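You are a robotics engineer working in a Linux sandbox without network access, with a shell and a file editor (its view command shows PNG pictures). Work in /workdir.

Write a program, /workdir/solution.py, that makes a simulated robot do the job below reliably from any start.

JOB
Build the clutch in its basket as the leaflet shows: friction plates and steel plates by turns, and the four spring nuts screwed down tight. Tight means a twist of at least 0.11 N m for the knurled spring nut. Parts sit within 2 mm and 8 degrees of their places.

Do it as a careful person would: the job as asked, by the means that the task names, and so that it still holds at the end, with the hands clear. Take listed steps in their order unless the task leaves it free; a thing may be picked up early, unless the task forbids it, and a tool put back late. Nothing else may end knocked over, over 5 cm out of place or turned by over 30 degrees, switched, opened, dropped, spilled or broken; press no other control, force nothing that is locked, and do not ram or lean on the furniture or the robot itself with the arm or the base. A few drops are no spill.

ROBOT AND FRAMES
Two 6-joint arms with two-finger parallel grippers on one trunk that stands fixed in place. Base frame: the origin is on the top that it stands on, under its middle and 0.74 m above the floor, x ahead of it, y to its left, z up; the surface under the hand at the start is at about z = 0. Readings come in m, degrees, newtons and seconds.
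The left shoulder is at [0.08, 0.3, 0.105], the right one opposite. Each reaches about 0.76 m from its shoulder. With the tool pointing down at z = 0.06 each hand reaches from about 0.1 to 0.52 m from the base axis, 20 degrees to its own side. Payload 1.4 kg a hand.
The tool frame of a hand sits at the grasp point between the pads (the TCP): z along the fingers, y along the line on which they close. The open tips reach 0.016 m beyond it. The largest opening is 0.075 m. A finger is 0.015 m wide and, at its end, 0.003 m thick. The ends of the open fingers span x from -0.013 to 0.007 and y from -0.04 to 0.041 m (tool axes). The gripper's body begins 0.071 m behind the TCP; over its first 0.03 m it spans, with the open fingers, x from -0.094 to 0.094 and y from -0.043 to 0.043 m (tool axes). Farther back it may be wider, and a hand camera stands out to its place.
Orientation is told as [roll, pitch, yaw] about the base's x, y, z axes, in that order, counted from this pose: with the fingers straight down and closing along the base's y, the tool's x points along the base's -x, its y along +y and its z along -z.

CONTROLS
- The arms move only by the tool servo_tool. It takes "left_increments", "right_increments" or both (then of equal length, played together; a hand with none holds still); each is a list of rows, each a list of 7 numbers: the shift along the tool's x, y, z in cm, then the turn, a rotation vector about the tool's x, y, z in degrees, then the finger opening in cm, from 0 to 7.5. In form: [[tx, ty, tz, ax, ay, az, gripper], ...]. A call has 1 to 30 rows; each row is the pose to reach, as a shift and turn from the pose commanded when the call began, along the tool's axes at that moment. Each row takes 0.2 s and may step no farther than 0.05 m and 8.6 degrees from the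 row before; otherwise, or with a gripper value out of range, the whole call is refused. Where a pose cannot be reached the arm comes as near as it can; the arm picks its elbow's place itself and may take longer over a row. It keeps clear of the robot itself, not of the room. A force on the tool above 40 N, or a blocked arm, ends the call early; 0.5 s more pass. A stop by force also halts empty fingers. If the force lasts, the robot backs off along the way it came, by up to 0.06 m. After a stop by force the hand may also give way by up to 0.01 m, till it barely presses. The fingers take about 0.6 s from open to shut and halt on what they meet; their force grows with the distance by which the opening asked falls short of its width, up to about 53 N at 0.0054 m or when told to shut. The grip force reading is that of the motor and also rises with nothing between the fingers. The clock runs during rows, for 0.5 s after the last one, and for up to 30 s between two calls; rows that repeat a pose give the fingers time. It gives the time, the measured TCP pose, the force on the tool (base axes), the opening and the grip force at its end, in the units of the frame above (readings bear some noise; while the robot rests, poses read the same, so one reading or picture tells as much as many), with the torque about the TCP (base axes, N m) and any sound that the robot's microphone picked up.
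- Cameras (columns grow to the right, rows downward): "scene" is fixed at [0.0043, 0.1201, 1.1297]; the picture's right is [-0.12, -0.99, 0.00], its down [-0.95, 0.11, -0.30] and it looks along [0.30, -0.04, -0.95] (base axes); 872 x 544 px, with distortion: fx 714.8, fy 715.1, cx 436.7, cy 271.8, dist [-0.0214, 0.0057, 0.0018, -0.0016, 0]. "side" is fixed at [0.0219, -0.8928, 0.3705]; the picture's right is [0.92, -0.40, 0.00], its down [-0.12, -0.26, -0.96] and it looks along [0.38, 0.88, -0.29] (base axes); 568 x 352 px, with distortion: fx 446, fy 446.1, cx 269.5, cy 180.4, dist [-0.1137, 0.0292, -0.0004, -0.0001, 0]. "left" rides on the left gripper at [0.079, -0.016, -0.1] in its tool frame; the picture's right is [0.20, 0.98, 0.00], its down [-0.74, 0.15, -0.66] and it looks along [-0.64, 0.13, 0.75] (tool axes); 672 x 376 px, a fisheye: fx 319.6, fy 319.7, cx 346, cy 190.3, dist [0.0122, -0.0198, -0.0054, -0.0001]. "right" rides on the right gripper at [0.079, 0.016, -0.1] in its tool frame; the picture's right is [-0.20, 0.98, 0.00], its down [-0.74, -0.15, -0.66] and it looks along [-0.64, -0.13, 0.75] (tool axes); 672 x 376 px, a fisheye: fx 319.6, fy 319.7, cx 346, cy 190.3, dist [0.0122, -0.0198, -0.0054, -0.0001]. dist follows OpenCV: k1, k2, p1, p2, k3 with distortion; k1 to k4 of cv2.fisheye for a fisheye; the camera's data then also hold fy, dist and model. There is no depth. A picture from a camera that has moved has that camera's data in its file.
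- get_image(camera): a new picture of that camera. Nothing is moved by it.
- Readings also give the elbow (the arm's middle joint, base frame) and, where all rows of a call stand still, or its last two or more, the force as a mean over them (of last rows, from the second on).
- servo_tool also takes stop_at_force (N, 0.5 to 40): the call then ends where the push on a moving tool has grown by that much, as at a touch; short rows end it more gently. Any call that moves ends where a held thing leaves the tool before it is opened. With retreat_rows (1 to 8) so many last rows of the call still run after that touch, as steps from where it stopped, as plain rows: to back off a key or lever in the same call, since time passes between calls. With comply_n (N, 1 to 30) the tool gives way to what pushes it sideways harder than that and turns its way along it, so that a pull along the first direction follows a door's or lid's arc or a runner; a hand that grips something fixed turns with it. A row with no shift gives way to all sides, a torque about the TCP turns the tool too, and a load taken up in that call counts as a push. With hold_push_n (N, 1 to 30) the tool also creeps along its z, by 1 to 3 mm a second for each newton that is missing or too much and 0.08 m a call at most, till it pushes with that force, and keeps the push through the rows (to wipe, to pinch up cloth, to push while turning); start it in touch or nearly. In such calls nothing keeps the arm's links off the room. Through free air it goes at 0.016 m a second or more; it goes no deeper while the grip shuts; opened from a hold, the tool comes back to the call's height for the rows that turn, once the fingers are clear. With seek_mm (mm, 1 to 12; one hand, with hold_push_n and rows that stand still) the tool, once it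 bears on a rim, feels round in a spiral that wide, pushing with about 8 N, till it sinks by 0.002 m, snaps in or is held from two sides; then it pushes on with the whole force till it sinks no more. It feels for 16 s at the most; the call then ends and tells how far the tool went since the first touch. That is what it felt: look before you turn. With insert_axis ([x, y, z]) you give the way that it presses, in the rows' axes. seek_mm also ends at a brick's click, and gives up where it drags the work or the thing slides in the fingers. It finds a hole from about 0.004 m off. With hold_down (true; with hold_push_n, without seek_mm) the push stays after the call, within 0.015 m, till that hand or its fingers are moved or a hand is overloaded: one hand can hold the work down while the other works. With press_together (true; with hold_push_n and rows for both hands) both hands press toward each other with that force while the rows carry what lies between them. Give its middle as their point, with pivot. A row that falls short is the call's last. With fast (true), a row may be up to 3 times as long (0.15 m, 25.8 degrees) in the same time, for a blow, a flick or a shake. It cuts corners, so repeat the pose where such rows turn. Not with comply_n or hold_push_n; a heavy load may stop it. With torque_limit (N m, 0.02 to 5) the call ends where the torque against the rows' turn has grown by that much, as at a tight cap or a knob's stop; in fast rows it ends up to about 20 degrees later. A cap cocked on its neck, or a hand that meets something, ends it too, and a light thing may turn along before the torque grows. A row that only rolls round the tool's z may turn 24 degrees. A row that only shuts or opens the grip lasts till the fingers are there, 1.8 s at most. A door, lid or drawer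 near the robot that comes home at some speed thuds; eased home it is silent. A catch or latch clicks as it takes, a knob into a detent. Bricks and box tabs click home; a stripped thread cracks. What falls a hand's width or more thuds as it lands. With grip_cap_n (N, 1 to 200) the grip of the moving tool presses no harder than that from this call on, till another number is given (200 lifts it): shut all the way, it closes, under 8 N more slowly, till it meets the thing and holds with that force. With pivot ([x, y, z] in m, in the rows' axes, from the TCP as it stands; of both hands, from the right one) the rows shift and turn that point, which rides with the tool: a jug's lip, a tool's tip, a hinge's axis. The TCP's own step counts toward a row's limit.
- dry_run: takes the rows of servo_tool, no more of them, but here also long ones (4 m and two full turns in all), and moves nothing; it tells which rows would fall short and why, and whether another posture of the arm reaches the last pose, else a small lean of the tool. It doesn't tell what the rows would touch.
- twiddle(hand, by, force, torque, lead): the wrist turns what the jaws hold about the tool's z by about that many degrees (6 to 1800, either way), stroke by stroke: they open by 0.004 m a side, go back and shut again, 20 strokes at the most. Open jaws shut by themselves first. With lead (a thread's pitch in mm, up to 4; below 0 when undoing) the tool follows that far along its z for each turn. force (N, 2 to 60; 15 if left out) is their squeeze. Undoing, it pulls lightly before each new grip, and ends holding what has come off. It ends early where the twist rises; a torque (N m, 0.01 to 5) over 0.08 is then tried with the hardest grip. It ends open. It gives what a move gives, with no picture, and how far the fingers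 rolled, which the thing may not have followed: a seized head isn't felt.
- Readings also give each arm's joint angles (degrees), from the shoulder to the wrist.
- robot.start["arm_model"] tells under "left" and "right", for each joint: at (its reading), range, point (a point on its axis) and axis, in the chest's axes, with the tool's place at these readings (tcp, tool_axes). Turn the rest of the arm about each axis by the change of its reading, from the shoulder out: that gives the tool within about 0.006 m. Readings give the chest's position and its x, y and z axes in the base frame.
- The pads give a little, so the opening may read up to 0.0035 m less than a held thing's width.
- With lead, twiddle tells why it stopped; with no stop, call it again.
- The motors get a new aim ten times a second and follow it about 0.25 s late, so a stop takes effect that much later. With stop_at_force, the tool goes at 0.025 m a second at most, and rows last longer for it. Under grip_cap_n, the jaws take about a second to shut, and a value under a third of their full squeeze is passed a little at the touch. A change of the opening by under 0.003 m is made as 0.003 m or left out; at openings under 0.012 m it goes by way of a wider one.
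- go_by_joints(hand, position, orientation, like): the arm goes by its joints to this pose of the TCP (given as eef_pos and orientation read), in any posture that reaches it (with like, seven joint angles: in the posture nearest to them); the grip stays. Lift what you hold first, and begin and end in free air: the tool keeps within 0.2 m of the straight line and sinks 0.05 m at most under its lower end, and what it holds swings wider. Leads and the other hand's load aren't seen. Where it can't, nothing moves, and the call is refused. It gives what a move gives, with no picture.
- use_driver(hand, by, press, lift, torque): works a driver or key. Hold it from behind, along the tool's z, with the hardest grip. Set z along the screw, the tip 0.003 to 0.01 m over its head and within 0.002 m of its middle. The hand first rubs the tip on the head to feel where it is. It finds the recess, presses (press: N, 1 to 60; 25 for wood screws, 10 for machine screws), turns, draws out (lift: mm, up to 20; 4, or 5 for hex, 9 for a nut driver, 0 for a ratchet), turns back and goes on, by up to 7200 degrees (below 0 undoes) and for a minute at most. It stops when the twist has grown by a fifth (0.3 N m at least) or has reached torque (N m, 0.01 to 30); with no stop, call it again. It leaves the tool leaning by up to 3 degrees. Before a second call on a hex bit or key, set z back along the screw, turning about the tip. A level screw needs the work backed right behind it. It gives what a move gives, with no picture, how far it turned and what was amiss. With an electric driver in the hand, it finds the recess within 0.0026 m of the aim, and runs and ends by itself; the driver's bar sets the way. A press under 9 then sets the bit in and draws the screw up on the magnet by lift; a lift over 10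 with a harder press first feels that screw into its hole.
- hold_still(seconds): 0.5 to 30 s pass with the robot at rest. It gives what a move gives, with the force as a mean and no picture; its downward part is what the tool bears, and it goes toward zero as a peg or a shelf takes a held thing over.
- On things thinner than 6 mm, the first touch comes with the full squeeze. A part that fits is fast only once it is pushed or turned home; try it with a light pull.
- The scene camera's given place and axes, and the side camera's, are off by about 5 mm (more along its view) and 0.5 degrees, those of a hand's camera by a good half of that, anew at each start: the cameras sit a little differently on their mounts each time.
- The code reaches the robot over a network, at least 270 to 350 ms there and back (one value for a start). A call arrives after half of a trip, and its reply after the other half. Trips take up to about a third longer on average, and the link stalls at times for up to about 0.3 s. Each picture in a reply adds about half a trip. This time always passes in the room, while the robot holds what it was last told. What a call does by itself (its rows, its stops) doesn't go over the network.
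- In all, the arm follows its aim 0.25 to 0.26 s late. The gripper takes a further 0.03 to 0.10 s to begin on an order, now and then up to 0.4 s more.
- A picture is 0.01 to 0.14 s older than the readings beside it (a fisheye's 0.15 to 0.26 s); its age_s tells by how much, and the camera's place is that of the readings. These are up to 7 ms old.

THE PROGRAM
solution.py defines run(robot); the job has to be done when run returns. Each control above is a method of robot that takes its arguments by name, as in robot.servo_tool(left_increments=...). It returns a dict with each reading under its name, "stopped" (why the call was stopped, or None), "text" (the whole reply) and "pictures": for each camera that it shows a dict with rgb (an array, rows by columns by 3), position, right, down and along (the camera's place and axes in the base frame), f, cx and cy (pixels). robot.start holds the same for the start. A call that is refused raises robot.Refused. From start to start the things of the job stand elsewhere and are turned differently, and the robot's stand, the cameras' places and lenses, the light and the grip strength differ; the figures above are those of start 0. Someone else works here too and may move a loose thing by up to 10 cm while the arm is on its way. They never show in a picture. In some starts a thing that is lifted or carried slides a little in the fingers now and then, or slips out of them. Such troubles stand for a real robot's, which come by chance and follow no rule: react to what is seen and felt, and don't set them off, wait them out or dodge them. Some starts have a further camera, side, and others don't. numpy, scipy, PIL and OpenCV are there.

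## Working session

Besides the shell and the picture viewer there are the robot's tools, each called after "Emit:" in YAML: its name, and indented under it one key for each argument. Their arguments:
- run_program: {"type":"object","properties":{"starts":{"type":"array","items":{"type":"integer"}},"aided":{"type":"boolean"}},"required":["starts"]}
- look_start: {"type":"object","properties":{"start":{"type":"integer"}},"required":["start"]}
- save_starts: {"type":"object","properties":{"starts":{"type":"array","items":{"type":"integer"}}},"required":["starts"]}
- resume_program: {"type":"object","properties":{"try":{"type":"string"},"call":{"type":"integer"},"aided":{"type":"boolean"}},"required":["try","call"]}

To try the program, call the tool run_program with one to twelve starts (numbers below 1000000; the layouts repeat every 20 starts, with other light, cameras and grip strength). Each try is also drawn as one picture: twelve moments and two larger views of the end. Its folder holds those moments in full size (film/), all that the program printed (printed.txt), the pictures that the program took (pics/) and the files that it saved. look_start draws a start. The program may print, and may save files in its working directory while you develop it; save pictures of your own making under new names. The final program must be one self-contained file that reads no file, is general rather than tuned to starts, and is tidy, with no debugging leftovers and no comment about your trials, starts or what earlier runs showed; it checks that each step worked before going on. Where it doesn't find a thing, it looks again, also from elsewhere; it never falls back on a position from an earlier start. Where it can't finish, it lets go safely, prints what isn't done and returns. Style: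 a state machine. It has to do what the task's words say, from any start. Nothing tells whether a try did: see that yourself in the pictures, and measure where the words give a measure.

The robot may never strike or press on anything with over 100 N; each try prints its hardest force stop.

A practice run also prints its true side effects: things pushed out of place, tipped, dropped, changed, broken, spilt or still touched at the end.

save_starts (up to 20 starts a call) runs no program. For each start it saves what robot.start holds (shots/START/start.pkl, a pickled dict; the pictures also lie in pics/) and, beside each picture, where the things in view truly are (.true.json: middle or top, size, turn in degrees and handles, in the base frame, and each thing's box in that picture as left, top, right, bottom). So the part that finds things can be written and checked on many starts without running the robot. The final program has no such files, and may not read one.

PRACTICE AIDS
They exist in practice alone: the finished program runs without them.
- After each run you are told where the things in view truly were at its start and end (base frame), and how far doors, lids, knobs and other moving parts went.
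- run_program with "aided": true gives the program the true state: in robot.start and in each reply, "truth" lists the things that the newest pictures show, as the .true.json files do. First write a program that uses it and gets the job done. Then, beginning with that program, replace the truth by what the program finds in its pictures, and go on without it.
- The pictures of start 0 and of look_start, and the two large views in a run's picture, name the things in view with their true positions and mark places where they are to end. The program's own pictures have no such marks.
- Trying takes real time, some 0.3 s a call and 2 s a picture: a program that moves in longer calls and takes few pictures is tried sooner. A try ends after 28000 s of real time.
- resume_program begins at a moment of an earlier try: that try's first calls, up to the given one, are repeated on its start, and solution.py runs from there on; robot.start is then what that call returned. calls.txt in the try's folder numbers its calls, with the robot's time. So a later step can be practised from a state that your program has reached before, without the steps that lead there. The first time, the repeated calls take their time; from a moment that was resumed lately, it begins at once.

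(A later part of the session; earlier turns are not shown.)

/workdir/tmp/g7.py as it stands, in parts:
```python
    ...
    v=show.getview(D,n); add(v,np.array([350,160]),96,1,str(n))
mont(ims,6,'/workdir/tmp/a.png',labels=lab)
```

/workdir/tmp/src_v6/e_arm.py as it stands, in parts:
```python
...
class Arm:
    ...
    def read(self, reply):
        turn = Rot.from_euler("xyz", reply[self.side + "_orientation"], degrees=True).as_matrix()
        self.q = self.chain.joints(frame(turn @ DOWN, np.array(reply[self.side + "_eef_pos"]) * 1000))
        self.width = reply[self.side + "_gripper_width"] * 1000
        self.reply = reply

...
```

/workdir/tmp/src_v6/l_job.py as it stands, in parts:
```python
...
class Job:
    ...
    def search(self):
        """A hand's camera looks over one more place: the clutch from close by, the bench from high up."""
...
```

```bash
cd /workdir && cat src/k_clutch.py src/k_hand.py
```

```text
from i_close import *


# ---------------------------------------------------------------- the clutch

THREAD = 6.0  # how far over its seat a nut rests on the stud before it is screwed down


class Step:
    """A part and its seat on the basket. entry: the height over the seat at which it starts to engage;
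    drops: the heights over the seat at which it may be let go; tolerance: how well it must be lined up."""

    def __init__(self, kind, seat, entry, drops, drop_cost, tolerance):
        self.kind, self.seat, self.entry = kind, seat, entry
        self.drops, self.drop_cost, self.tolerance = np.array(drops, float), drop_cost, tolerance
        self.rides = kind not in (SPACER, FRICTION)
        self.highest = int(entry - 4 * (kind is STEEL))


def leaflet_steps():
    steps = [Step(SPACER, level(z=36), 37, [1, 8, 15, 22, 28], 0.03, 1.2),
             Step(HUB, level(z=40), 30, [1, 6], 0.2, 1.0)]
    height = 44.5
    for kind in (FRICTION, STEEL) * 3 + (FRICTION,):
        steps.append(Step(kind, level(z=height), 70 - height, np.arange(70, 80) - height, 0.1, 0.8))
        height += 3 if kind is FRICTION else 2
    steps += [Step(PRESSURE, level(z=62.8), 41, [1, 6, 10, 14, 18, 22], 0.06, 1.0),
              Step(BEARING, level(z=86.8), 6, [0.5, 2], 0.3, 0.8),
              Step(PIN, level(z=92.8), 13, [0.5, 3, 6], 0.15, 0.6)]
    steps += [Step(SPRING, level(*post, 82), 33, [1, 6, 11, 16], 0.05, 1.0) for post in POSTS]
    return steps + [Step(NUT, level(*post, 101), 9, [THREAD], 0, 0.7) for post in POSTS]


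STEPS = leaflet_steps()
BORE = Shape()  # the bearing's inner ring, which the pin's head covers
BORE.ring(3.85, 0, 20)
BORE.ring(6.4, 0, 20)


class Clutch:
    """What is built so far. The hub, with all that rides on it, turns freely about the shaft by twist."""

    def __init__(self, basket):
        self.basket, self.parts, self.twist = basket, [], 0.0

    @property
    def step(self):
        return STEPS[len(self.parts)]

    def seat(self, step):
        return self.basket.pose @ level(yaw=self.twist * step.rides) @ step.seat

    def turn_to(self, twist):
        self.twist = twist
        for part, step in zip(self.parts, STEPS):
            part.pose, part.close = self.seat(step), True

    def add(self, part):
        self.parts.append(part)
        self.turn_to(self.twist)

    def hiders(self, offset):
        return [(part.kind.shape, offset @ part.pose) for part in [self.basket] + self.parts]

    def register(self, view, load=()):
        """Finds the basket and the hub's twist in a picture; gives what takes their poses to the hand's frame."""
        found = measure_large(BASKET, varied(self.basket.pose, (-4, 0, 4)), view, 9, hiders(self.parts) + list(load))
        if found.score < 0.3:
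            raise Trouble("the basket is not to be made out")
        offset, rotor = found.pose @ inv(self.basket.pose), Shape()
        for step in STEPS[1:len(self.parts)]:
            if step.rides:
                rotor.join(step.kind.shape, step.seat[:3, 3])
        if not len(rotor.points):
            return offset
        others = self.hiders(offset)[:1] + list(load)
        guesses = found.pose @ level(yaw=self.twist + np.arange(-24, 25, 2) * DEG)
        guess = max(guesses, key=lambda T: view.likeness(rotor, T, others))
        turned = fit(rotor, guess, [view], [0.1, 0.1, 0.1, 0.001, 0.001, 0.05], (3, 2, 1.5, 1.5), others)
        if turned.score > 0.3 and turned.count > 40:
            self.turn_to(yaw_of(inv(found.pose) @ turned.pose))
        return offset

    def find_due(self, view):
        """Looks for the part that is due at and over its seat; gives the seat and the fit, in the hand's frame."""
        kind = self.step.kind
        offset = self.register(view, [(kind.shape, self.seat(self.step))] if kind in (HUB, *PLATES) else [])
        seat, others = offset @ self.seat(self.step), self.hiders(offset)
        if kind in LARGE:
            turns = np.arange(-kind.period / 2, kind.period / 2, 5 * DEG) / DEG
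            guesses = varied(seat, range(0, self.step.highest, 4), (0,), (0, 7, 14)) + varied(seat, [self.step.highest], turns)
            astray = measure_large(kind, guesses, view, 3, others, [3, 3, 3, 0.05, 0.05, 0.05])
            seated = measure_large(kind, varied(seat, turns=(-2, 0, 2)), view, 1.5, others, [1, 1, 1, 0.01, 0.01, 0.03])
            return seat, seated if seated.score > astray.score - 0.03 else astray
        fits = [fit(kind.shape, seat @ level(z=rise), [view], [0.3, 0.3, 3, 0.02, 0.02, 0.001], (3, 2, 2, 1.5), others)
                for rise in range(0, 13, 2)]
        found = max(fits, key=lambda found: found.score)
        if tint(kind, found.pose, view) < 0.25 or kind is PIN and view.likeness(BORE, seat) > 0.16:
            found.score = 0.0
        return seat, found
from j_plan import *
from k_clutch import *


# ---------------------------------------------------------------- an arm at work

STANCES = np.array(np.meshgrid([-14, 0, 12, 25, 38], [-20, 0, 20], np.arange(-105, 106, 35), [170, 205, 250])).reshape(4, -1)


def clear_of_robot(tool):
    """A step forward, for a pose that is close to the arms' feet or the camera's pole."""
    return X * np.interp(tool[0, 3], [130, 200], [18, 0]) * (abs(tool[1, 3]) < 450)


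class Hand(Arm):
    """An arm that finds its way among the things on the bench, looks at them and carries them."""

    def __init__(self, robot, side, things):
        super().__init__(robot, side)
        self.things = things
        self.load, self.held = None, None  # the part in the fingers, and its pose in the tool's frame
        self.margin = 35.0
        self.bays = [np.array([-100, self.sign * 590, 190.0]), np.array([20, self.sign * 540, 170.0])]
        self.parked = False

    def obstacles(self):
        return [thing for thing in self.things if thing is not self.load]

    def cloud(self):
        points = hand_cloud(max(self.width, self.grip))[0]
        return np.vstack([points, carry(self.held, self.load.kind.hull)]) if self.load else points

    def go(self, path, **options):
        """Follows a path; where it is out of reach or blocked, the arm goes back the way it came."""
        self.parked, way = False, np.concatenate([[self.pose()], path])
        if not self.follow(path, **options):
            reason = self.reply["stopped"]
            if not reason and norm((path[-1] - self.pose())[:3, 3]) < 3 < norm((path[-1] - way[0])[:3, 3]):
                return
            if not reason:
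                if not self.sure:
                    self.barred.append(self.q)
                if not self.follow(way[norm(self.joints(way) - self.q).argmin()::-1], free=False, pace=0.4):
                    self.back_out()
            raise Trouble(f"the {self.side} arm stopped short: {reason or 'out of reach or blocked'}")

    def back_out(self):
        """Leaves a spot that is too close to the robot itself, in the first direction that is clear."""
        for way in (Z, Z + X / 2, Z + X, Z / 2 + X, Z + Y, Z - Y, X):
            if not self.falls_short(shifted(self.pose(), [22 * unit(way)]))[0]:
                self.play(shifted(self.command, [22 * unit(way)] * 3))
                break

    def straight(self, goal, **options):
        self.go(self.eased(between(self.pose(), goal, np.linspace(0.2, 1, 5))), **options)

    def arrive(self, goal, tolerance=1.3):
        """Goes straight to a pose; if it comes to rest beside it, it backs off and comes again, aiming off by that much."""
        aim = goal
        for attempt in range(4):
            if attempt:
                self.straight(aim @ frame(p=-12 * Z), pace=0.4, rest=0)
            run_up = norm(aim[:3, 3] - self.pose()[:3, 3]) > 6 or attempt
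            self.straight(aim, pace=0.2, free=False)
            miss = goal[:3, 3] - self.pose()[:3, 3]
            if norm(miss) < tolerance + 0.3 * attempt:
                return
            aim = shifted(aim, np.clip(miss, -3, 3) * (0.8 if run_up else 0))

    def reaches(self, *goals, margin=4.0):
        """Whether the arm keeps clear of the robot itself at and around these poses; if not, it bars the first."""
        jitter = np.r_[np.c_[around(margin, 0, 4), np.zeros(4)], [0 * Z, -1.5 * margin * Z]]
        for goal in goals:
            ahead = self.eased(shifted(goal, 8 * clear_of_robot(goal) + 40 * Z))
            way = np.r_[np.linspace(self.q, self.joints(ahead), 14)[1:], np.linspace(*self.joints(np.array([ahead, goal])), 6)]
            if self.falls_short(np.concatenate([self.pose(way), shifted(goal, jitter)]))[-7:].any():
                self.barred.append(self.joints(goals[0]))
                return False
        return True

    def above(self, tool):
        """The poses from which to come to a grasp, and to which to lift from it."""
        out = clear_of_robot(tool)
        return self.eased(shifted(tool @ frame(p=-38 * Z), out)), self.eased(shifted(tool, 35 * Z + out))

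    def route(self, goal, berth):
        """An arc to a pose over whatever is in between, that keeps this far from the arm's foot where it can."""
        way = to_twist(inv(self.pose()) @ goal)
        count = 4 + int(max(norm(way[:3]) / 15, norm(way[3:]) / (7 * DEG)))
        path = self.pose(np.linspace(self.q, self.joints(goal), count))
        out = (path[:, :3, 3] - self.chain.base) * [1, 1, 0]
        slope = (berth - 150) / 8 * np.minimum(np.arange(count), np.arange(count)[::-1])
        path = shifted(path, unit(out) * np.clip(berth - norm(out), 0, slope)[:, None])
        path[:, 0, 3] += np.clip(berth - 40 - path[:, 0, 3], 0, slope) * (np.abs(path[:, 1, 3]) < 300) * (berth > 220)
        lifts = np.arange(0, 190, 10.0)
        raised = self.eased(shifted(path[:, None], lifts[:, None] * Z))
        room = gaps(self.obstacles(), carry(raised, self.cloud()), self.margin + 6 * bool(self.load)).min(0)
        heights = path[:, 2, 3] + lifts[room.argmax(1)]
        heights = np.maximum.reduce([heights, np.r_[heights[1:], 0], np.r_[0, heights[:-1]]])
        for _ in range(count * count):
            heights[1:-1] = np.maximum(heights[1:-1], (heights[2:] + heights[:-2]) / 2)
        path[:, 2, 3] = heights
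        return self.eased(path)

    def travel(self, goal):
        """Goes to a pose by the first route that is within reach."""
        for berth in (215, 260, 310, 360):
            path = self.route(goal, berth)
            if not self.falls_short(path[np.linspace(0, len(path) - 1, min(len(path), 30)).astype(int)]).any():
                break
        else:
            self.barred.append(self.joints(goal))
            raise Trouble(f"the {self.side} arm finds no way to {goal[:3, 3].round()}")
        pace = 0.7 if self.load else 1.0
        if path[0, 2, 3] > self.pose()[2, 3] + 8:
            self.straight(path[0], pace=pace, rest=0)
        if path[-1, 2, 3] > goal[2, 3] + 8:
            self.go(path, pace=pace, rest=0)
            self.straight(goal, pace=0.5)
        else:
            self.go(np.concatenate([path[:-1], [goal]]), pace=pace)

    def facing(self, target, lean=0, sway=0, roll=0):
        heading = np.arctan2(*(target - self.chain.base)[1::-1])
        return about(Z, heading) @ about(Y, -lean * DEG) @ about(X, sway * DEG) @ about(Z, roll * DEG) @ DOWN

    def park(self):
        if not self.parked:
            self.travel(self.eased(frame(self.facing(self.bays[0], 10), self.bays[0])))
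            self.parked = True
        if not self.sure:
            self.rejoin()

    def snap(self):
        return take_view(self, self.robot.get_image(camera=self.side)["pictures"][self.side])

    def stance(self, target, unlike=(), wish=None, farther=0):
        """A pose to look at a point from, if there is one: steeply and from another side than the given views, or as wished."""
        lean, sway, roll, distance = STANCES
        R = self.facing(target, lean, sway, roll)
        sight = R @ unit(np.array([-0.45, 0.09 * self.sign, 0.89]))
        eyes = target - sight * (distance + farther)[:, None]
        poses = frame(R, eyes - R @ self.eye()[:3, 3])
        costs = 0.2 * awkwardness(self, poses, 50) + (distance - 170) / 60 + 0.5 * (lean < 0)
        if wish is None:
            costs += (np.arccos(-sight[:, 2]) / (45 * DEG)) ** 2 + 0.15 * norm(self.joints(poses) - self.q) + np.abs(sway) / 80
        else:
            costs += np.abs(lean - wish[0]) / 15 + np.abs(roll - wish[1]) / 35 + np.abs(sway) / 10
        for view in unlike:
            costs += np.maximum(45 - np.arccos(np.clip(sight @ unit(target - view.pose[:3, 3]), -1, 1)) / DEG, 0) / 10
        rays = target + (eyes - target)[:, None] * np.linspace(0.12, 0.8, 18)[:, None]
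        tall = [thing for thing in self.things if thing.kind not in SMALL and norm((thing.at - target)[:2]) > 20]
        costs += 0.3 * (8 - gaps(tall, rays, 8).min(0))
        costs[gaps(self.obstacles(), carry(poses, self.cloud()), self.margin).min(0) < self.margin] = np.inf
        for k in np.argsort(costs)[:40]:
            if np.isfinite(costs[k] + self.strain(poses[k])) and self.reaches(poses[k]):
                return poses[k]
        return None

    def look(self, target, unlike=(), **options):
        """Takes a picture of a point; gives None if this hand cannot."""
        pose = self.stance(target, unlike, **options)
        if pose is None:
            return None
        self.travel(pose)
        return self.snap()

    def settle(self, goal, point, tolerance):
        """Comes down to a pose, and again from above until this point of the tool is near enough its place."""
        for attempt in range(3):
            if attempt or self.pose()[2, 3] < goal[2, 3] + 4:
                self.straight(shifted(goal, 7 * Z), pace=0.25, rest=0)
            self.straight(goal, pace=0.12)
            miss = (carry(goal, point[None]) - carry(self.pose(), point[None]))[0]
            if norm(miss[:2]) < tolerance * (1 + 0.2 * attempt) and abs(miss[2]) < 2:
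                return

    def squeeze(self, width):
        """Shuts the fingers gently on something this wide; tells whether they hold it."""
        self.set_grip(width + 2, 2)
        self.set_grip(0, 4)
        return self.holds(width)

    def holds(self, width):
        return self.grip == 0 and -4.5 < self.width - width < 2

    def take(self, thing, pose):
        self.load, self.held, self.bare_sag = thing, inv(self.pose()) @ pose, self.sag

    def circle(self, goal, radius):
        """Feels about in a spiral that ends at a pose."""
        angles = np.arange(0, 4 * np.pi, 0.5)
        spiral = about(Z, angles)[..., 0] * radius * np.sin(angles / 4)[:, None]
        self.go(shifted(goal, np.vstack([spiral, 0 * Z])), pace=0.04, free=False)

    def sink(self, goal, slack):
        """Lowers the load to a pose bit by bit, feeling about where it stays too far above; tells whether it came down."""
        height = max(self.pose()[2, 3] - goal[2, 3], 0.1)
        for aim in shifted(goal, np.linspace(height, 0, 2 + int(height // 13))[1:, None] * Z):
            self.straight(aim, pace=0.07, free=False)
            for radius in (2, 4):
                if self.pose()[2, 3] > aim[2, 3] + slack:
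                    self.circle(aim, radius)
            if self.pose()[2, 3] > aim[2, 3] + slack:
                return False
        return True

    def twist(self, centres, grip, torque):
        """Turns what the fingers hold through these poses; gives the pose reached and whether the torque stopped it."""
        stopped = not self.follow(shifted(centres @ grip, -1.5 * Z), free=False, torque_limit=torque)
        if stopped and "torque" not in (self.reply["stopped"] or ""):
            raise Trouble(f"the {self.side} arm stopped short in a turn")
        reached = np.abs(yaw_of(inv(centres @ grip @ frame(DOWN)) @ self.pose() @ frame(DOWN))).argmin()
        self.straight(centres[reached] @ grip, free=False, rest=0)
        return reached, stopped

    def let_go(self, opening, clear=0.0):
        """Opens the fingers and draws them straight back, until their tips are over the given height."""
        self.set_grip(opening, 6)
        if self.load:
            self.load.pose = self.pose() @ self.held
            self.load, self.sag = None, self.bare_sag
        tool = self.pose()
        back = max(25, (clear - carry(tool, Z[None] * TIP)[0, 2]) / max(-tool[2, 2], 0.5))
        self.straight(tool @ frame(p=-25 * Z), pace=0.25, rest=2 * (back == 25))
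        if back > 25:
            self.straight(self.eased(shifted(tool @ frame(p=-25 * Z), (25 - back) * tool[2, 2] * Z)), pace=0.5)
```

```bash
cd /workdir && sed -n 928,1000p runs/038_start206/trace.txt | cut -c1-170; echo ======; sed -n 905,975p runs/038_start213/trace.txt | cut -c1-170; echo =====; sed -n 15,38p runs/038_start215/trace.txt | cut -c1-170
```

```text
1569 t3438 pick 
    v234 nut 0.35 n88 d [ 0.7 -5.  -0. ] [-0.3  0.4  0. ]
    arrive 4 [-0.1  0.6  2. ]
    width 18.8 held [-0.7 -0.  13.9]
1584 t3475 study_load 
    v235 nut 0.48 n48 d [-3.6 -2.8 -0. ] [-0.2 -2.8 -0. ]
    v235 nut 0.50 n49 d [-3.4 -2.8  0.2] [-0.2 -3.2 -0.1]
    width 18.8 held [-5.3  0.2 13.9]
1585 t3475 align 
    v236 nut 0.55 n49 d [ 0.1 -0.2  0.2] [ 0.2 -2.4  0. ]
    v236 nut 0.55 n50 d [ 0.1 -0.1  0.4] [ 0.  -2.7 -0.1]
    v236 basket 0.74 n274 d [ 1.6 -0.5  0. ] [-0.2 -0.1  0. ]
    v237 nut 0.59 n47 d [ 0.1 -0.2  0.2] [ 0.2 -1.8  0. ]
    v237 nut 0.59 n47 d [ 0.1 -0.2  0.2] [ 0.2 -1.8  0. ]
    v237 basket 0.76 n266 d [ 1.  -1.1  0.3] [-0.3  0.  -0.1]
    v238 nut 0.57 n46 d [-0.1 -0.2  0.2] [-0.1 -2.1  0. ]
    v238 nut 0.57 n46 d [-0.1 -0.2  0.2] [-0.1 -2.1  0. ]
    v238 basket 0.74 n270 d [ 1.1 -0.5 -0. ] [-0.2  0.  -0.1]
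    width 18.4 held [-5.5  0.2 13.7]
1596 t3494 lower 
    drop 6.0
1596 t3494 catch_thread 
    v239 basket 0.72 n267 d [ 1.  -0.3  0.1] [-0.3  0.  -0.1]
    DUE v239 nut 0.57 n46 [ 0.  -0.   5.4] [ 0.   0.1 -0. ] twist -3.2
1600 t3505 release 
1602 t3510 reach_nut 
1606 t3522 screw 
    v240 basket 0.69 n146 d [ 0.7 -0.9 -0.7] [-0.  -0.  -0.2]
    DUE v240 nut 0.00 n84 [-0.  -0.2 -0.8] [ 0.   0.2 -0. ] twist -2.7
  TROUBLE the nut is not on its stud
1607 t3522 recover 
1609 t3528 check 
    v241 basket 0.73 n176 d [-0.1 -0.9 -1.4] [ 0.2  0.  -0.2]
    DUE v241 nut 0.00 n89 [0.  0.1 7.8] [-0.1  0.   0. ] twist -2.4
    v242 basket 0.70 n269 d [ 1.3 -1.3 -0.2] [-0.2 -0.1 -0.2]
    DUE v242 nut 0.00 n88 [0.  0.1 7.8] [-0.2  0.  -0. ] twist -2.8
    v243 basket 0.68 n129 d [ 0.4  0.2 -1.9] [0.4 0.  0.1]
    DUE v243 nut 0.00 n85 [-0.   0.   0.6] [ 0.1 -0.1 -0. ] twist -3.2
    v241 nut 0.61 at [338.6 145.5  76.8] tilt 1
1621 t3546 mend 
1621 t3546 plan 
    left final cost 0.4 at [338.6 145.5  76.8] tilt 1 lean 1/0 goal z 107 gap 6 held [-0. -0. 12.] 2s
1626 t3546 pick 
    v244 nut 0.60 n79 d [0.7 0.8 0.1] [ 1.  -0.2 -0. ]
    arrive 1 [ 0.3  0.3 -0.1]
    width 18.4 held [ 0.3 -0.  11.7]
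1634 t3569 study_load 
    v245 nut 0.74 n45 d [-1.  -0.3  0.3] [-0.2 -1.3 -0. ]
    v245 nut 0.74 n45 d [-1.  -0.3  0.3] [-0.2 -1.3 -0. ]
    width 18.4 held [ 1.3  0.  11.4]
1635 t3569 align 
    v246 nut 0.65 n45 d [-0.2  0.5  0.7] [-0.1  1.3  0. ]
    v246 nut 0.63 n45 d [-0.1  0.4  0.4] [-0.1  1.3  0. ]
    v246 basket 0.72 n257 d [ 1.1 -1.5  0.2] [-0.3  0.1 -0. ]
    v247 nut 0.72 n45 d [-0.   0.2  0.5] [0.2 0.2 0. ]
    v247 nut 0.73 n45 d [-0.1  0.4  0.6] [ 0.2  0.6 -0. ]
    v247 basket 0.73 n242 d [ 1.1 -0.6 -0.3] [-0.2  0.2  0.1]
    v248 nut 0.67 n45 d [-0.   0.3  0.4] [ 0.2  0.7 -0. ]
    v248 nut 0.67 n45 d [-0.   0.3  0.4] [ 0.2  0.7 -0. ]
    v248 basket 0.73 n245 d [ 1.2 -0.3 -0.2] [-0.3  0.1  0.1]
    width 18.4 held [ 1.5  0.  11. ]
1647 t3593 lower 
    drop 6.0
1647 t3593 catch_thread 
    v249 basket 0.76 n237 d [1.4 0.1 0.2] [-0.2  0.1  0.2]
    DUE v249 nut 0.79 n46 [0.  0.3 2.8] [-0.3  0.4 -0. ] twist -3.1
1651 t3603 release 
1653 t3608 reach_nut 
1658 t3622 screw 
    v250 basket 0.74 n150 d [ 0.8 -0.6 -0.5] [ 0.   0.  -0.1]
    DUE v250 nut 0.44 n84 [-0.1 -0.1 -0.8] [-0.3  0.1  0. ] twist -2.5
    turned 0 stops 0 sweep 150
1659 t3622 turn_over 
======
    v233 basket 0.71 n269 d [-0.9  0.5  0.4] [0.1 0.4 0.3]
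    DUE v233 nut 0.36 n83 [-0.2  0.   0.9] [ 0.3 -0.4 -0. ] twist -2.1
    arrive 1 [ 0.9 -0.5 -0.4]
    turned 1650 stops 0 sweep 150
1546 t3283 screw 
    v234 basket 0.70 n269 d [-1.1  0.2  0.4] [0.1 0.4 0.3]
    DUE v234 nut 0.47 n84 [-0.3  0.2  0.8] [ 0.6 -0.7 -0. ] twist -2.4
    arrive 2 [ 0.5 -0.8 -1.8]
    turned 1800 stops 0 sweep 150
1556 t3310 screw 
    v235 basket 0.70 n268 d [-1.   0.3  0.4] [0.1 0.4 0.4]
    DUE v235 nut 0.44 n77 [-0.3  0.2 -0.1] [ 0.4 -0.2  0. ] twist -2.0
    arrive 1 [ 1.3 -0.   1.5]
    turned 1950 stops 0 sweep 150
1564 t3333 screw 
    v236 basket 0.69 n267 d [-1.1  0.4  0.4] [0.1 0.4 0.3]
    DUE v236 nut 0.38 n82 [ 0.1 -0.2 11.3] [-0.1  0.2  0. ] twist -2.0
  TROUBLE the nut is not on its stud
1565 t3333 recover 
1567 t3338 check 
    v237 basket 0.71 n304 d [0.7 0.2 0.9] [-0.1 -0.   0.2]
    DUE v237 nut 0.60 n79 [-0.3  0.   3.8] [ 0.1 -0.9 -0. ] twist -2.4
1571 t3342 reach_nut 
1573 t3346 screw 
    v238 basket 0.68 n271 d [ 0.2 -0.9 -0.3] [ 0.1  0.4 -0. ]
    DUE v238 nut 0.41 n83 [ 0.  -0.3  0.1] [ 0.5 -0.5 -0. ] twist -1.7
    arrive 1 [-0.3  0.3 -0.1]
    [1578 servo_tool] stopped in row 16 (right hand): the torque grew by the amount asked; the commanded pose is now the measured one | None
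    turned 2045 stops 1 sweep 150
1581 t3368 screw 
    v239 basket 0.71 n271 d [-1.1  0.4  0.3] [0.1 0.4 0.4]
    DUE v239 nut 0.37 n83 [-0.1 -0.1 -0.4] [ 0.4 -0.7 -0. ] twist -1.5
    arrive 1 [0.2 0.4 0.3]
    [1586 servo_tool] stopped in row 3 (right hand): the torque grew by the amount asked; the commanded pose is now the measured one | None
    turned 2050 stops 2 sweep 150
1589 t3382 check 
    v240 basket 0.70 n301 d [0.7 0.5 0.8] [-0.2 -0.   0.1]
    DUE v240 nut 0.54 n76 [-0.3  0.3  2.8] [-0.3 -0.7 -0. ] twist -1.6
1593 t3385 survey 
1598 t3398 choose nut #20
1598 t3398 inspect 
    v242 nut 0.00 at [ 366.9 -121.2   14. ] tilt 0
    v242 nut 0.70 at [ 363.4 -119.9   16.6] tilt 2
1607 t3414 plan 
    right final cost 1.3 at [ 363.4 -119.9   15. ] tilt 0 lean 20/20 goal z 107 gap 6 held [ 2. -0. 12.] 4s
1612 t3414 pick 
    v244 nut 0.61 n84 d [ 1.6 -0.3  0.3] [-0.3 -1.9  0. ]
    arrive 1 [-1.   0.5 -0.2]
    width 18.4 held [ 2.2 -0.  11.6]
1620 t3435 study_load 
    v245 nut 0.57 n48 d [ 0.  -0.6  0.2] [-0.2 -1.  -0. ]
    v245 nut 0.58 n48 d [ 0.1 -0.7  0.3] [-0.2 -1.  -0. ]
    width 18.4 held [ 2.7  0.  11.1]
1621 t3435 align 
    v246 nut 0.66 n48 d [-0.  -0.2  0.1] [-0.5  0.6  0. ]
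    v246 nut 0.66 n48 d [-0.  -0.2  0.1] [-0.5  0.6  0. ]
    v246 basket 0.69 n94 d [-1.6  0.6  0.7] [0.2 0.2 0.3]
    v247 nut 0.61 n47 d [-0.1 -0.2  0.1] [-0.3  0.7  0. ]
    v247 nut 0.62 n47 d [-0.2 -0.4  0.2] [-0.4  0.8  0. ]
    v247 basket 0.62 n94 d [-1.5  0.8  0.7] [ 0.3  0.2 -0.1]
    width 18.4 held [ 2.8  0.1 11. ]
1627 t3445 lower 
    drop 6.0
1627 t3445 catch_thread 
    v248 basket 0.59 n96 d [-1.6  0.7  0.6] [0.4 0.2 0.3]
    DUE v248 nut 0.54 n48 [-0.   0.2  5.7] [-0.4 -1.2 -0. ] twist -2.1
1631 t3460 release 
1633 t3464 reach_nut 
1637 t3475 screw 
    v249 basket 0.66 n166 d [ 0.  -0.4  0.8] [ 0.   0.3 -0. ]
    DUE v249 nut 0.50 n81 [-0.1 -0.2  5. ] [ 0.8 -0.8  0. ] twist -2.2
=====
    v23 spacer 0.58 n75 d [-1.4  0.2  0.5] [-0.1  0.2  0. ]
    width 30.2 held [ 5.5  0.4 13.8]
117 t204 align 
    v24 spacer 0.56 n76 d [0.1 0.5 0.2] [ 0.1  0.6 -0. ]
    v24 spacer 0.56 n75 d [-0.2  1.   0.5] [0.1 0.8 0. ]
    v24 basket 0.63 n378 d [-1.7 -0.6 -0.5] [ 0.2  0.3 -0.2]
    v25 spacer 0.56 n74 d [-0.3  0.9  0.4] [-0.2  0.6  0. ]
    v25 spacer 0.55 n75 d [-0.2  0.8  0.4] [-0.   0.6  0. ]
    v25 basket 0.66 n397 d [-1.1  0.6 -0.3] [0.2 0.3 0. ]
    v26 spacer 0.55 n75 d [-0.2  0.8  0.3] [0.1 0.4 0. ]
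    v26 spacer 0.55 n75 d [-0.2  0.8  0.3] [0.1 0.4 0. ]
    v26 basket 0.64 n398 d [-1.3  0.2 -0.4] [ 0.2  0.1 -0.1]
    width 30.2 held [ 6.1  0.4 13.1]
131 t232 lower 
    sink True lag 0.5 of 5.0 calls 1
    sink False lag 9.3 of 4.0 calls 6
  TROUBLE the spacer slipped out
139 t262 recover 
142 t269 check 
    v27 basket 0.68 n456 d [-0.2  0.2 -0. ] [ 0. -0.  0.]
    DUE v27 spacer 0.65 n54 [ 0.1 -0.1 -0.8] [ 0.1  0.2 -0. ] twist 0.0
146 t272 survey 
150 t282 choose hub #2
150 t282 inspect 
```

```bash
cd /workdir && cat > tmp/ends.py <<'E'
"""ends.py RUN: last hand picture of every try, cropped round the clutch"""
import sys,glob,os,cv2,numpy as np,json
run=sys.argv[1]; tiles=[]
for d in sorted(glob.glob(f'/workdir/runs/{run}_start*')):
    fs=[f for f in sorted(glob.glob(d+'/pics/*.png')+glob.glob(d+'/pics/*.jpg'),key=lambda f:int(os.path.basename(f).split('_')[0])) if 'scene' not in f and 'side' not in f]
    im=cv2.imread(fs[-1]); hsv=cv2.cvtColor(im,cv2.COLOR_BGR2HSV)
    m=(((hsv[...,0]<6)|(hsv[...,0]>172))&(hsv[...,1]>130)).astype(np.uint8)
    n,l,st,c=cv2.connectedComponentsWithStats(cv2.morphologyEx(m,cv2.MORPH_CLOSE,np.ones((15,15))))
    k=1+np.argmin([np.hypot(*(c[i]-[340,170]))+1e4*(st[i,4]<2500) for i in range(1,n)]); x,y=c[k]
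    t=cv2.getRectSubPix(im,(220,200),(float(x),float(y))); t=cv2.resize(t,None,fx=1.7,fy=1.7,interpolation=cv2.INTER_CUBIC)
    cv2.putText(t,d.split('start')[1],(4,18),0,0.6,(0,255,255),2); tiles.append(t)
while len(tiles)%4: tiles.append(tiles[0]*0)
cv2.imwrite('/workdir/tmp/a.png',np.vstack([np.hstack(tiles[i:i+4]) for i in range(0,len(tiles),4)]))
E
rm -f tmp/a.png; ls runs/038_start206/pics | tail -3; python3 tmp/ends.py 038; sed -n 1000,1030p runs/038_start206/trace.txt | cut -c1-150
```

```text
992_left.png
997_scene.json
997_scene.png
1659 t3622 turn_over 
1661 t3627 plan 
    left ASIDE cost 10.3 at [318.5 136.9 100.2] tilt 180 lean 40/30 goal z 12 gap 6 held [-2. -0. 12.] 2s
1666 t3627 pick 
    v251 nut 0.52 n70 d [-1.3 -0.1  0.1] [-0.8  0.6  0. ]
    arrive 1 [-0.5  0.5  0.7]
    width 18.8 held [-2.6 -0.  12.3]
1674 t3646 study_load 
    v252 nut 0.67 n53 d [-0.1 -1.9  3.1] [-0.9 -0.6 -0. ]
    v252 nut 0.65 n53 d [-0.3 -2.   2.3] [-1. -1. -0.]
    width 18.8 held [ 0.9 -0.3 11.2]
1675 t3646 set_aside 
    arrive 1 [-0.7  0.2  1. ]
1682 t3667 inspect 
    v253 nut 0.00 at [149.4  -0.2  10. ] tilt 0
    v253 nut 0.71 at [149.9  -0.3  12.4] tilt 90
1690 t3678 plan 
    right ASIDE cost 12.1 at [149.9  -0.3   9.8] tilt 90 lean 30/36 goal z 10 gap 6 held [ 0. -0. 10.] 1s
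1698 t3690 pick 
    v255 nut 0.67 n86 d [ 3.6  1.2 -0. ] [-0.7  0.3 -0. ]
    arrive 1 [-0.4 -0.  -0.8]
    width 18.4 held [-0.6 -0.   8.1]
1707 t3714 study_load 
    v256 nut 0.67 n49 d [-0.6 -1.1  0.1] [ 0.2 -1.1 -0. ]
    v256 nut 0.65 n50 d [-0.3 -0.5 -0.2] [ 0.2 -1.3  0. ]
    width 18.4 held [0.4 0.2 7.4]
1708 t3714 set_aside 
    arrive 4 [5.7 0.1 4.2]
1720 t3743 inspect 
    v257 nut 0.00 at [151.5  -3.3  10. ] tilt 0
    v257 nut 0.71 at [157.2  -5.4   6.9] tilt 1
```

View /workdir/tmp/a.png

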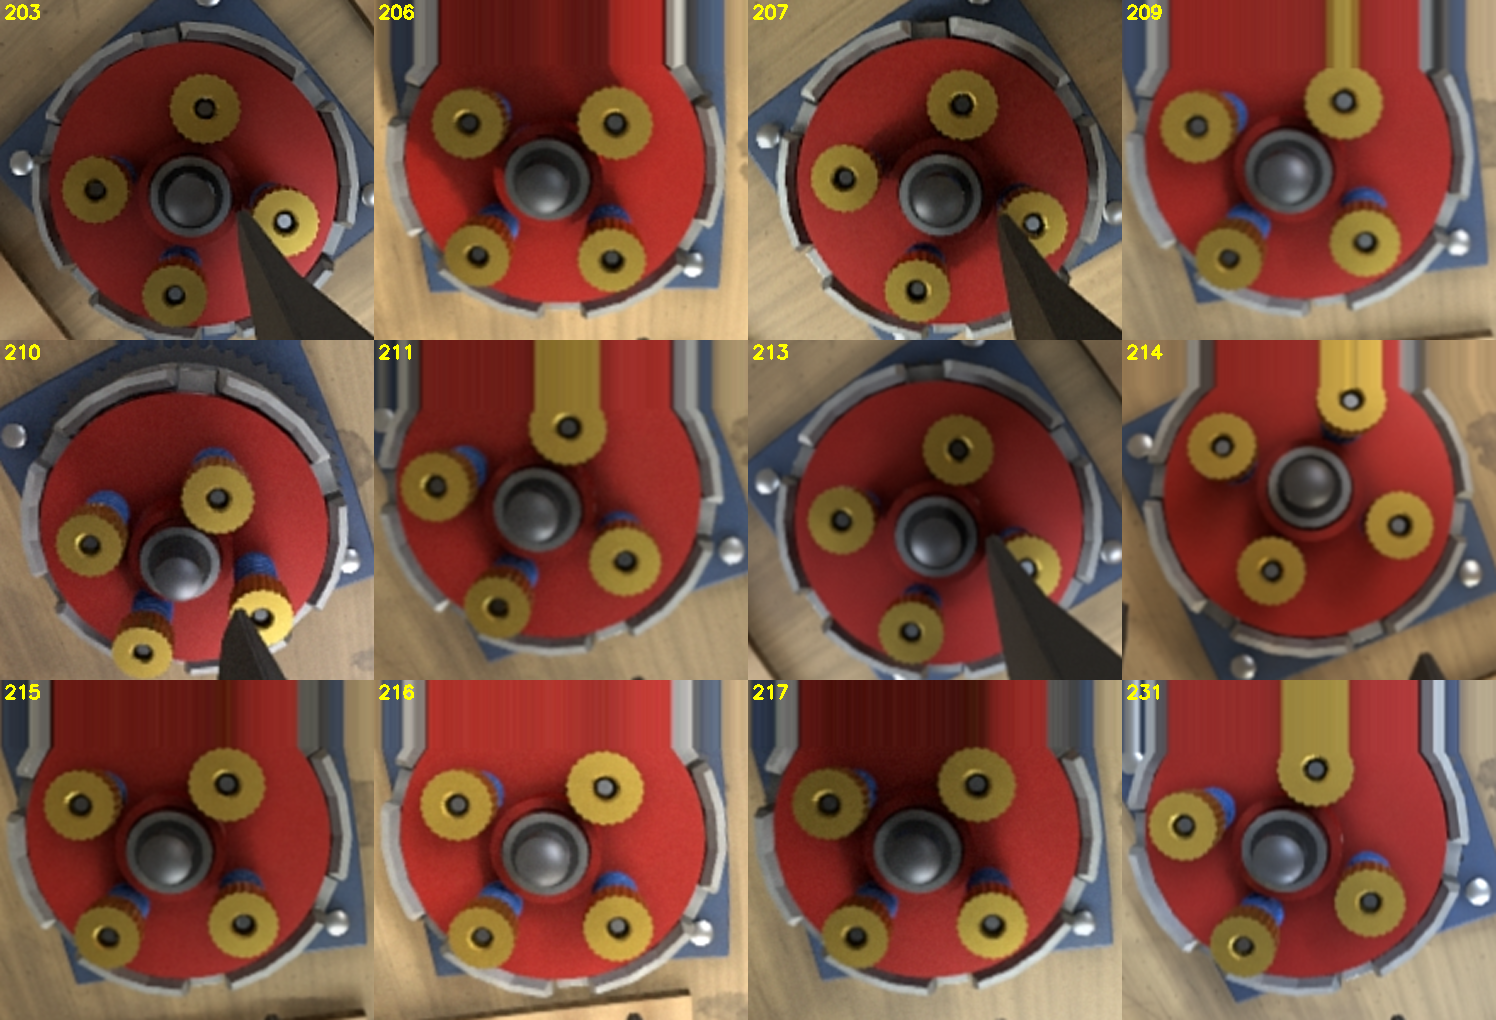

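```bash
cd /workdir && cat > tmp/nuts.py <<'E'
import sys,glob,re
for d in sorted(glob.glob(f'/workdir/runs/{sys.argv[1]}_start*')):
    L=open(d+'/trace.txt').read().split('\n'); out=[]; h=None
    for i,l in enumerate(L):
        m=re.search(r'DUE v\d+ nut \S+ n\d+ \[\s*(\S+)\s+(\S+)\s+(\S+?)\s*\].*twist (\S+)',l)
        if m: h=m.group(3); tw=m.group(4)
        m=re.search(r'turned (\d+) stops 2',l)
        if m: out.append(f'{m.group(1)}/h{h}/tw{tw}')
    print(d[-3:],out, 'setaside',sum('set_aside' in l for l in L),'turn_over',sum('turn_over' in l for l in L),'press',sum(l.strip().endswith(' press') for l in L),'mend',sum(l.strip().endswith('mend') for l in L))
E
python3 tmp/nuts.py 038; grep -il "crack\|thud" runs/038_start*/{trace,moves,calls}.txt; grep -h -i -o "crack.\{0,40\}\|thud.\{0,40\}" runs/038_start*/{trace,moves,calls}.txt | sort | uniq -c | head
```

```text
203 ['2045/h-0.2/tw-0.7', '2055/h-0./tw-2.0', '2155/h-0./tw-4.4', '2190/h-0.3/tw-4.3'] setaside 4 turn_over 1 press 1 mend 1
206 ['2125/h0.7/tw0.3', '2085/h0.1/tw-0.8', '2160/h-1.1/tw-1.7', '2120/h-0.6/tw-4.0'] setaside 6 turn_over 1 press 1 mend 2
207 ['2055/h0.1/tw0.9', '2060/h-0.4/tw-0.2', '2055/h-0.1/tw-0.6', '2040/h-0.7/tw-0.7'] setaside 1 turn_over 0 press 1 mend 1
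209 ['2115/h-0.1/tw0.1', '2050/h0.1/tw-1.7', '2055/h-0.5/tw-1.7', '2135/h-0.6/tw-1.5'] setaside 1 turn_over 0 press 0 mend 0
210 ['2045/h-0.2/tw-0.7', '2045/h0.1/tw-0.1', '2055/h-0.9/tw-2.3', '2085/h-0.1/tw-2.4'] setaside 2 turn_over 0 press 0 mend 0
211 ['2065/h0.3/tw-0.0', '2085/h-0./tw-1.7', '2110/h-1./tw-3.0', '2105/h-1.1/tw-3.7'] setaside 1 turn_over 0 press 1 mend 1
213 ['2095/h0.2/tw-1.5', '2055/h-0.4/tw-1.2', '2050/h-0.4/tw-1.5', '2060/h-0.4/tw-2.9'] setaside 3 turn_over 1 press 0 mend 0
214 ['2050/h0.7/tw0.4', '2055/h-1./tw0.5', '2055/h-1./tw0.5', '2060/h-0.4/tw-0.4'] setaside 0 turn_over 0 press 0 mend 0
215 ['2110/h-0.1/tw-0.8', '2120/h0.1/tw-2.4', '2065/h-1./tw-1.7', '2170/h-0.5/tw-2.4'] setaside 0 turn_over 0 press 0 mend 0
216 ['2050/h-0.2/tw1.2', '2050/h0.2/tw-0.4', '2050/h-1.1/tw-0.1', '2055/h-0.9/tw-1.1'] setaside 0 turn_over 0 press 1 mend 1
217 ['2105/h0.1/tw0.2', '2100/h-0.1/tw1.3', '2050/h-1.2/tw0.1', '2140/h-0.6/tw-2.8'] setaside 2 turn_over 0 press 0 mend 0
231 ['2050/h-0.1/tw0.5', '2100/h-0.4/tw-1.6', '2080/h-0.3/tw-1.8', '2055/h-0.8/tw-2.4'] setaside 1 turn_over 0 press 0 mend 0
```

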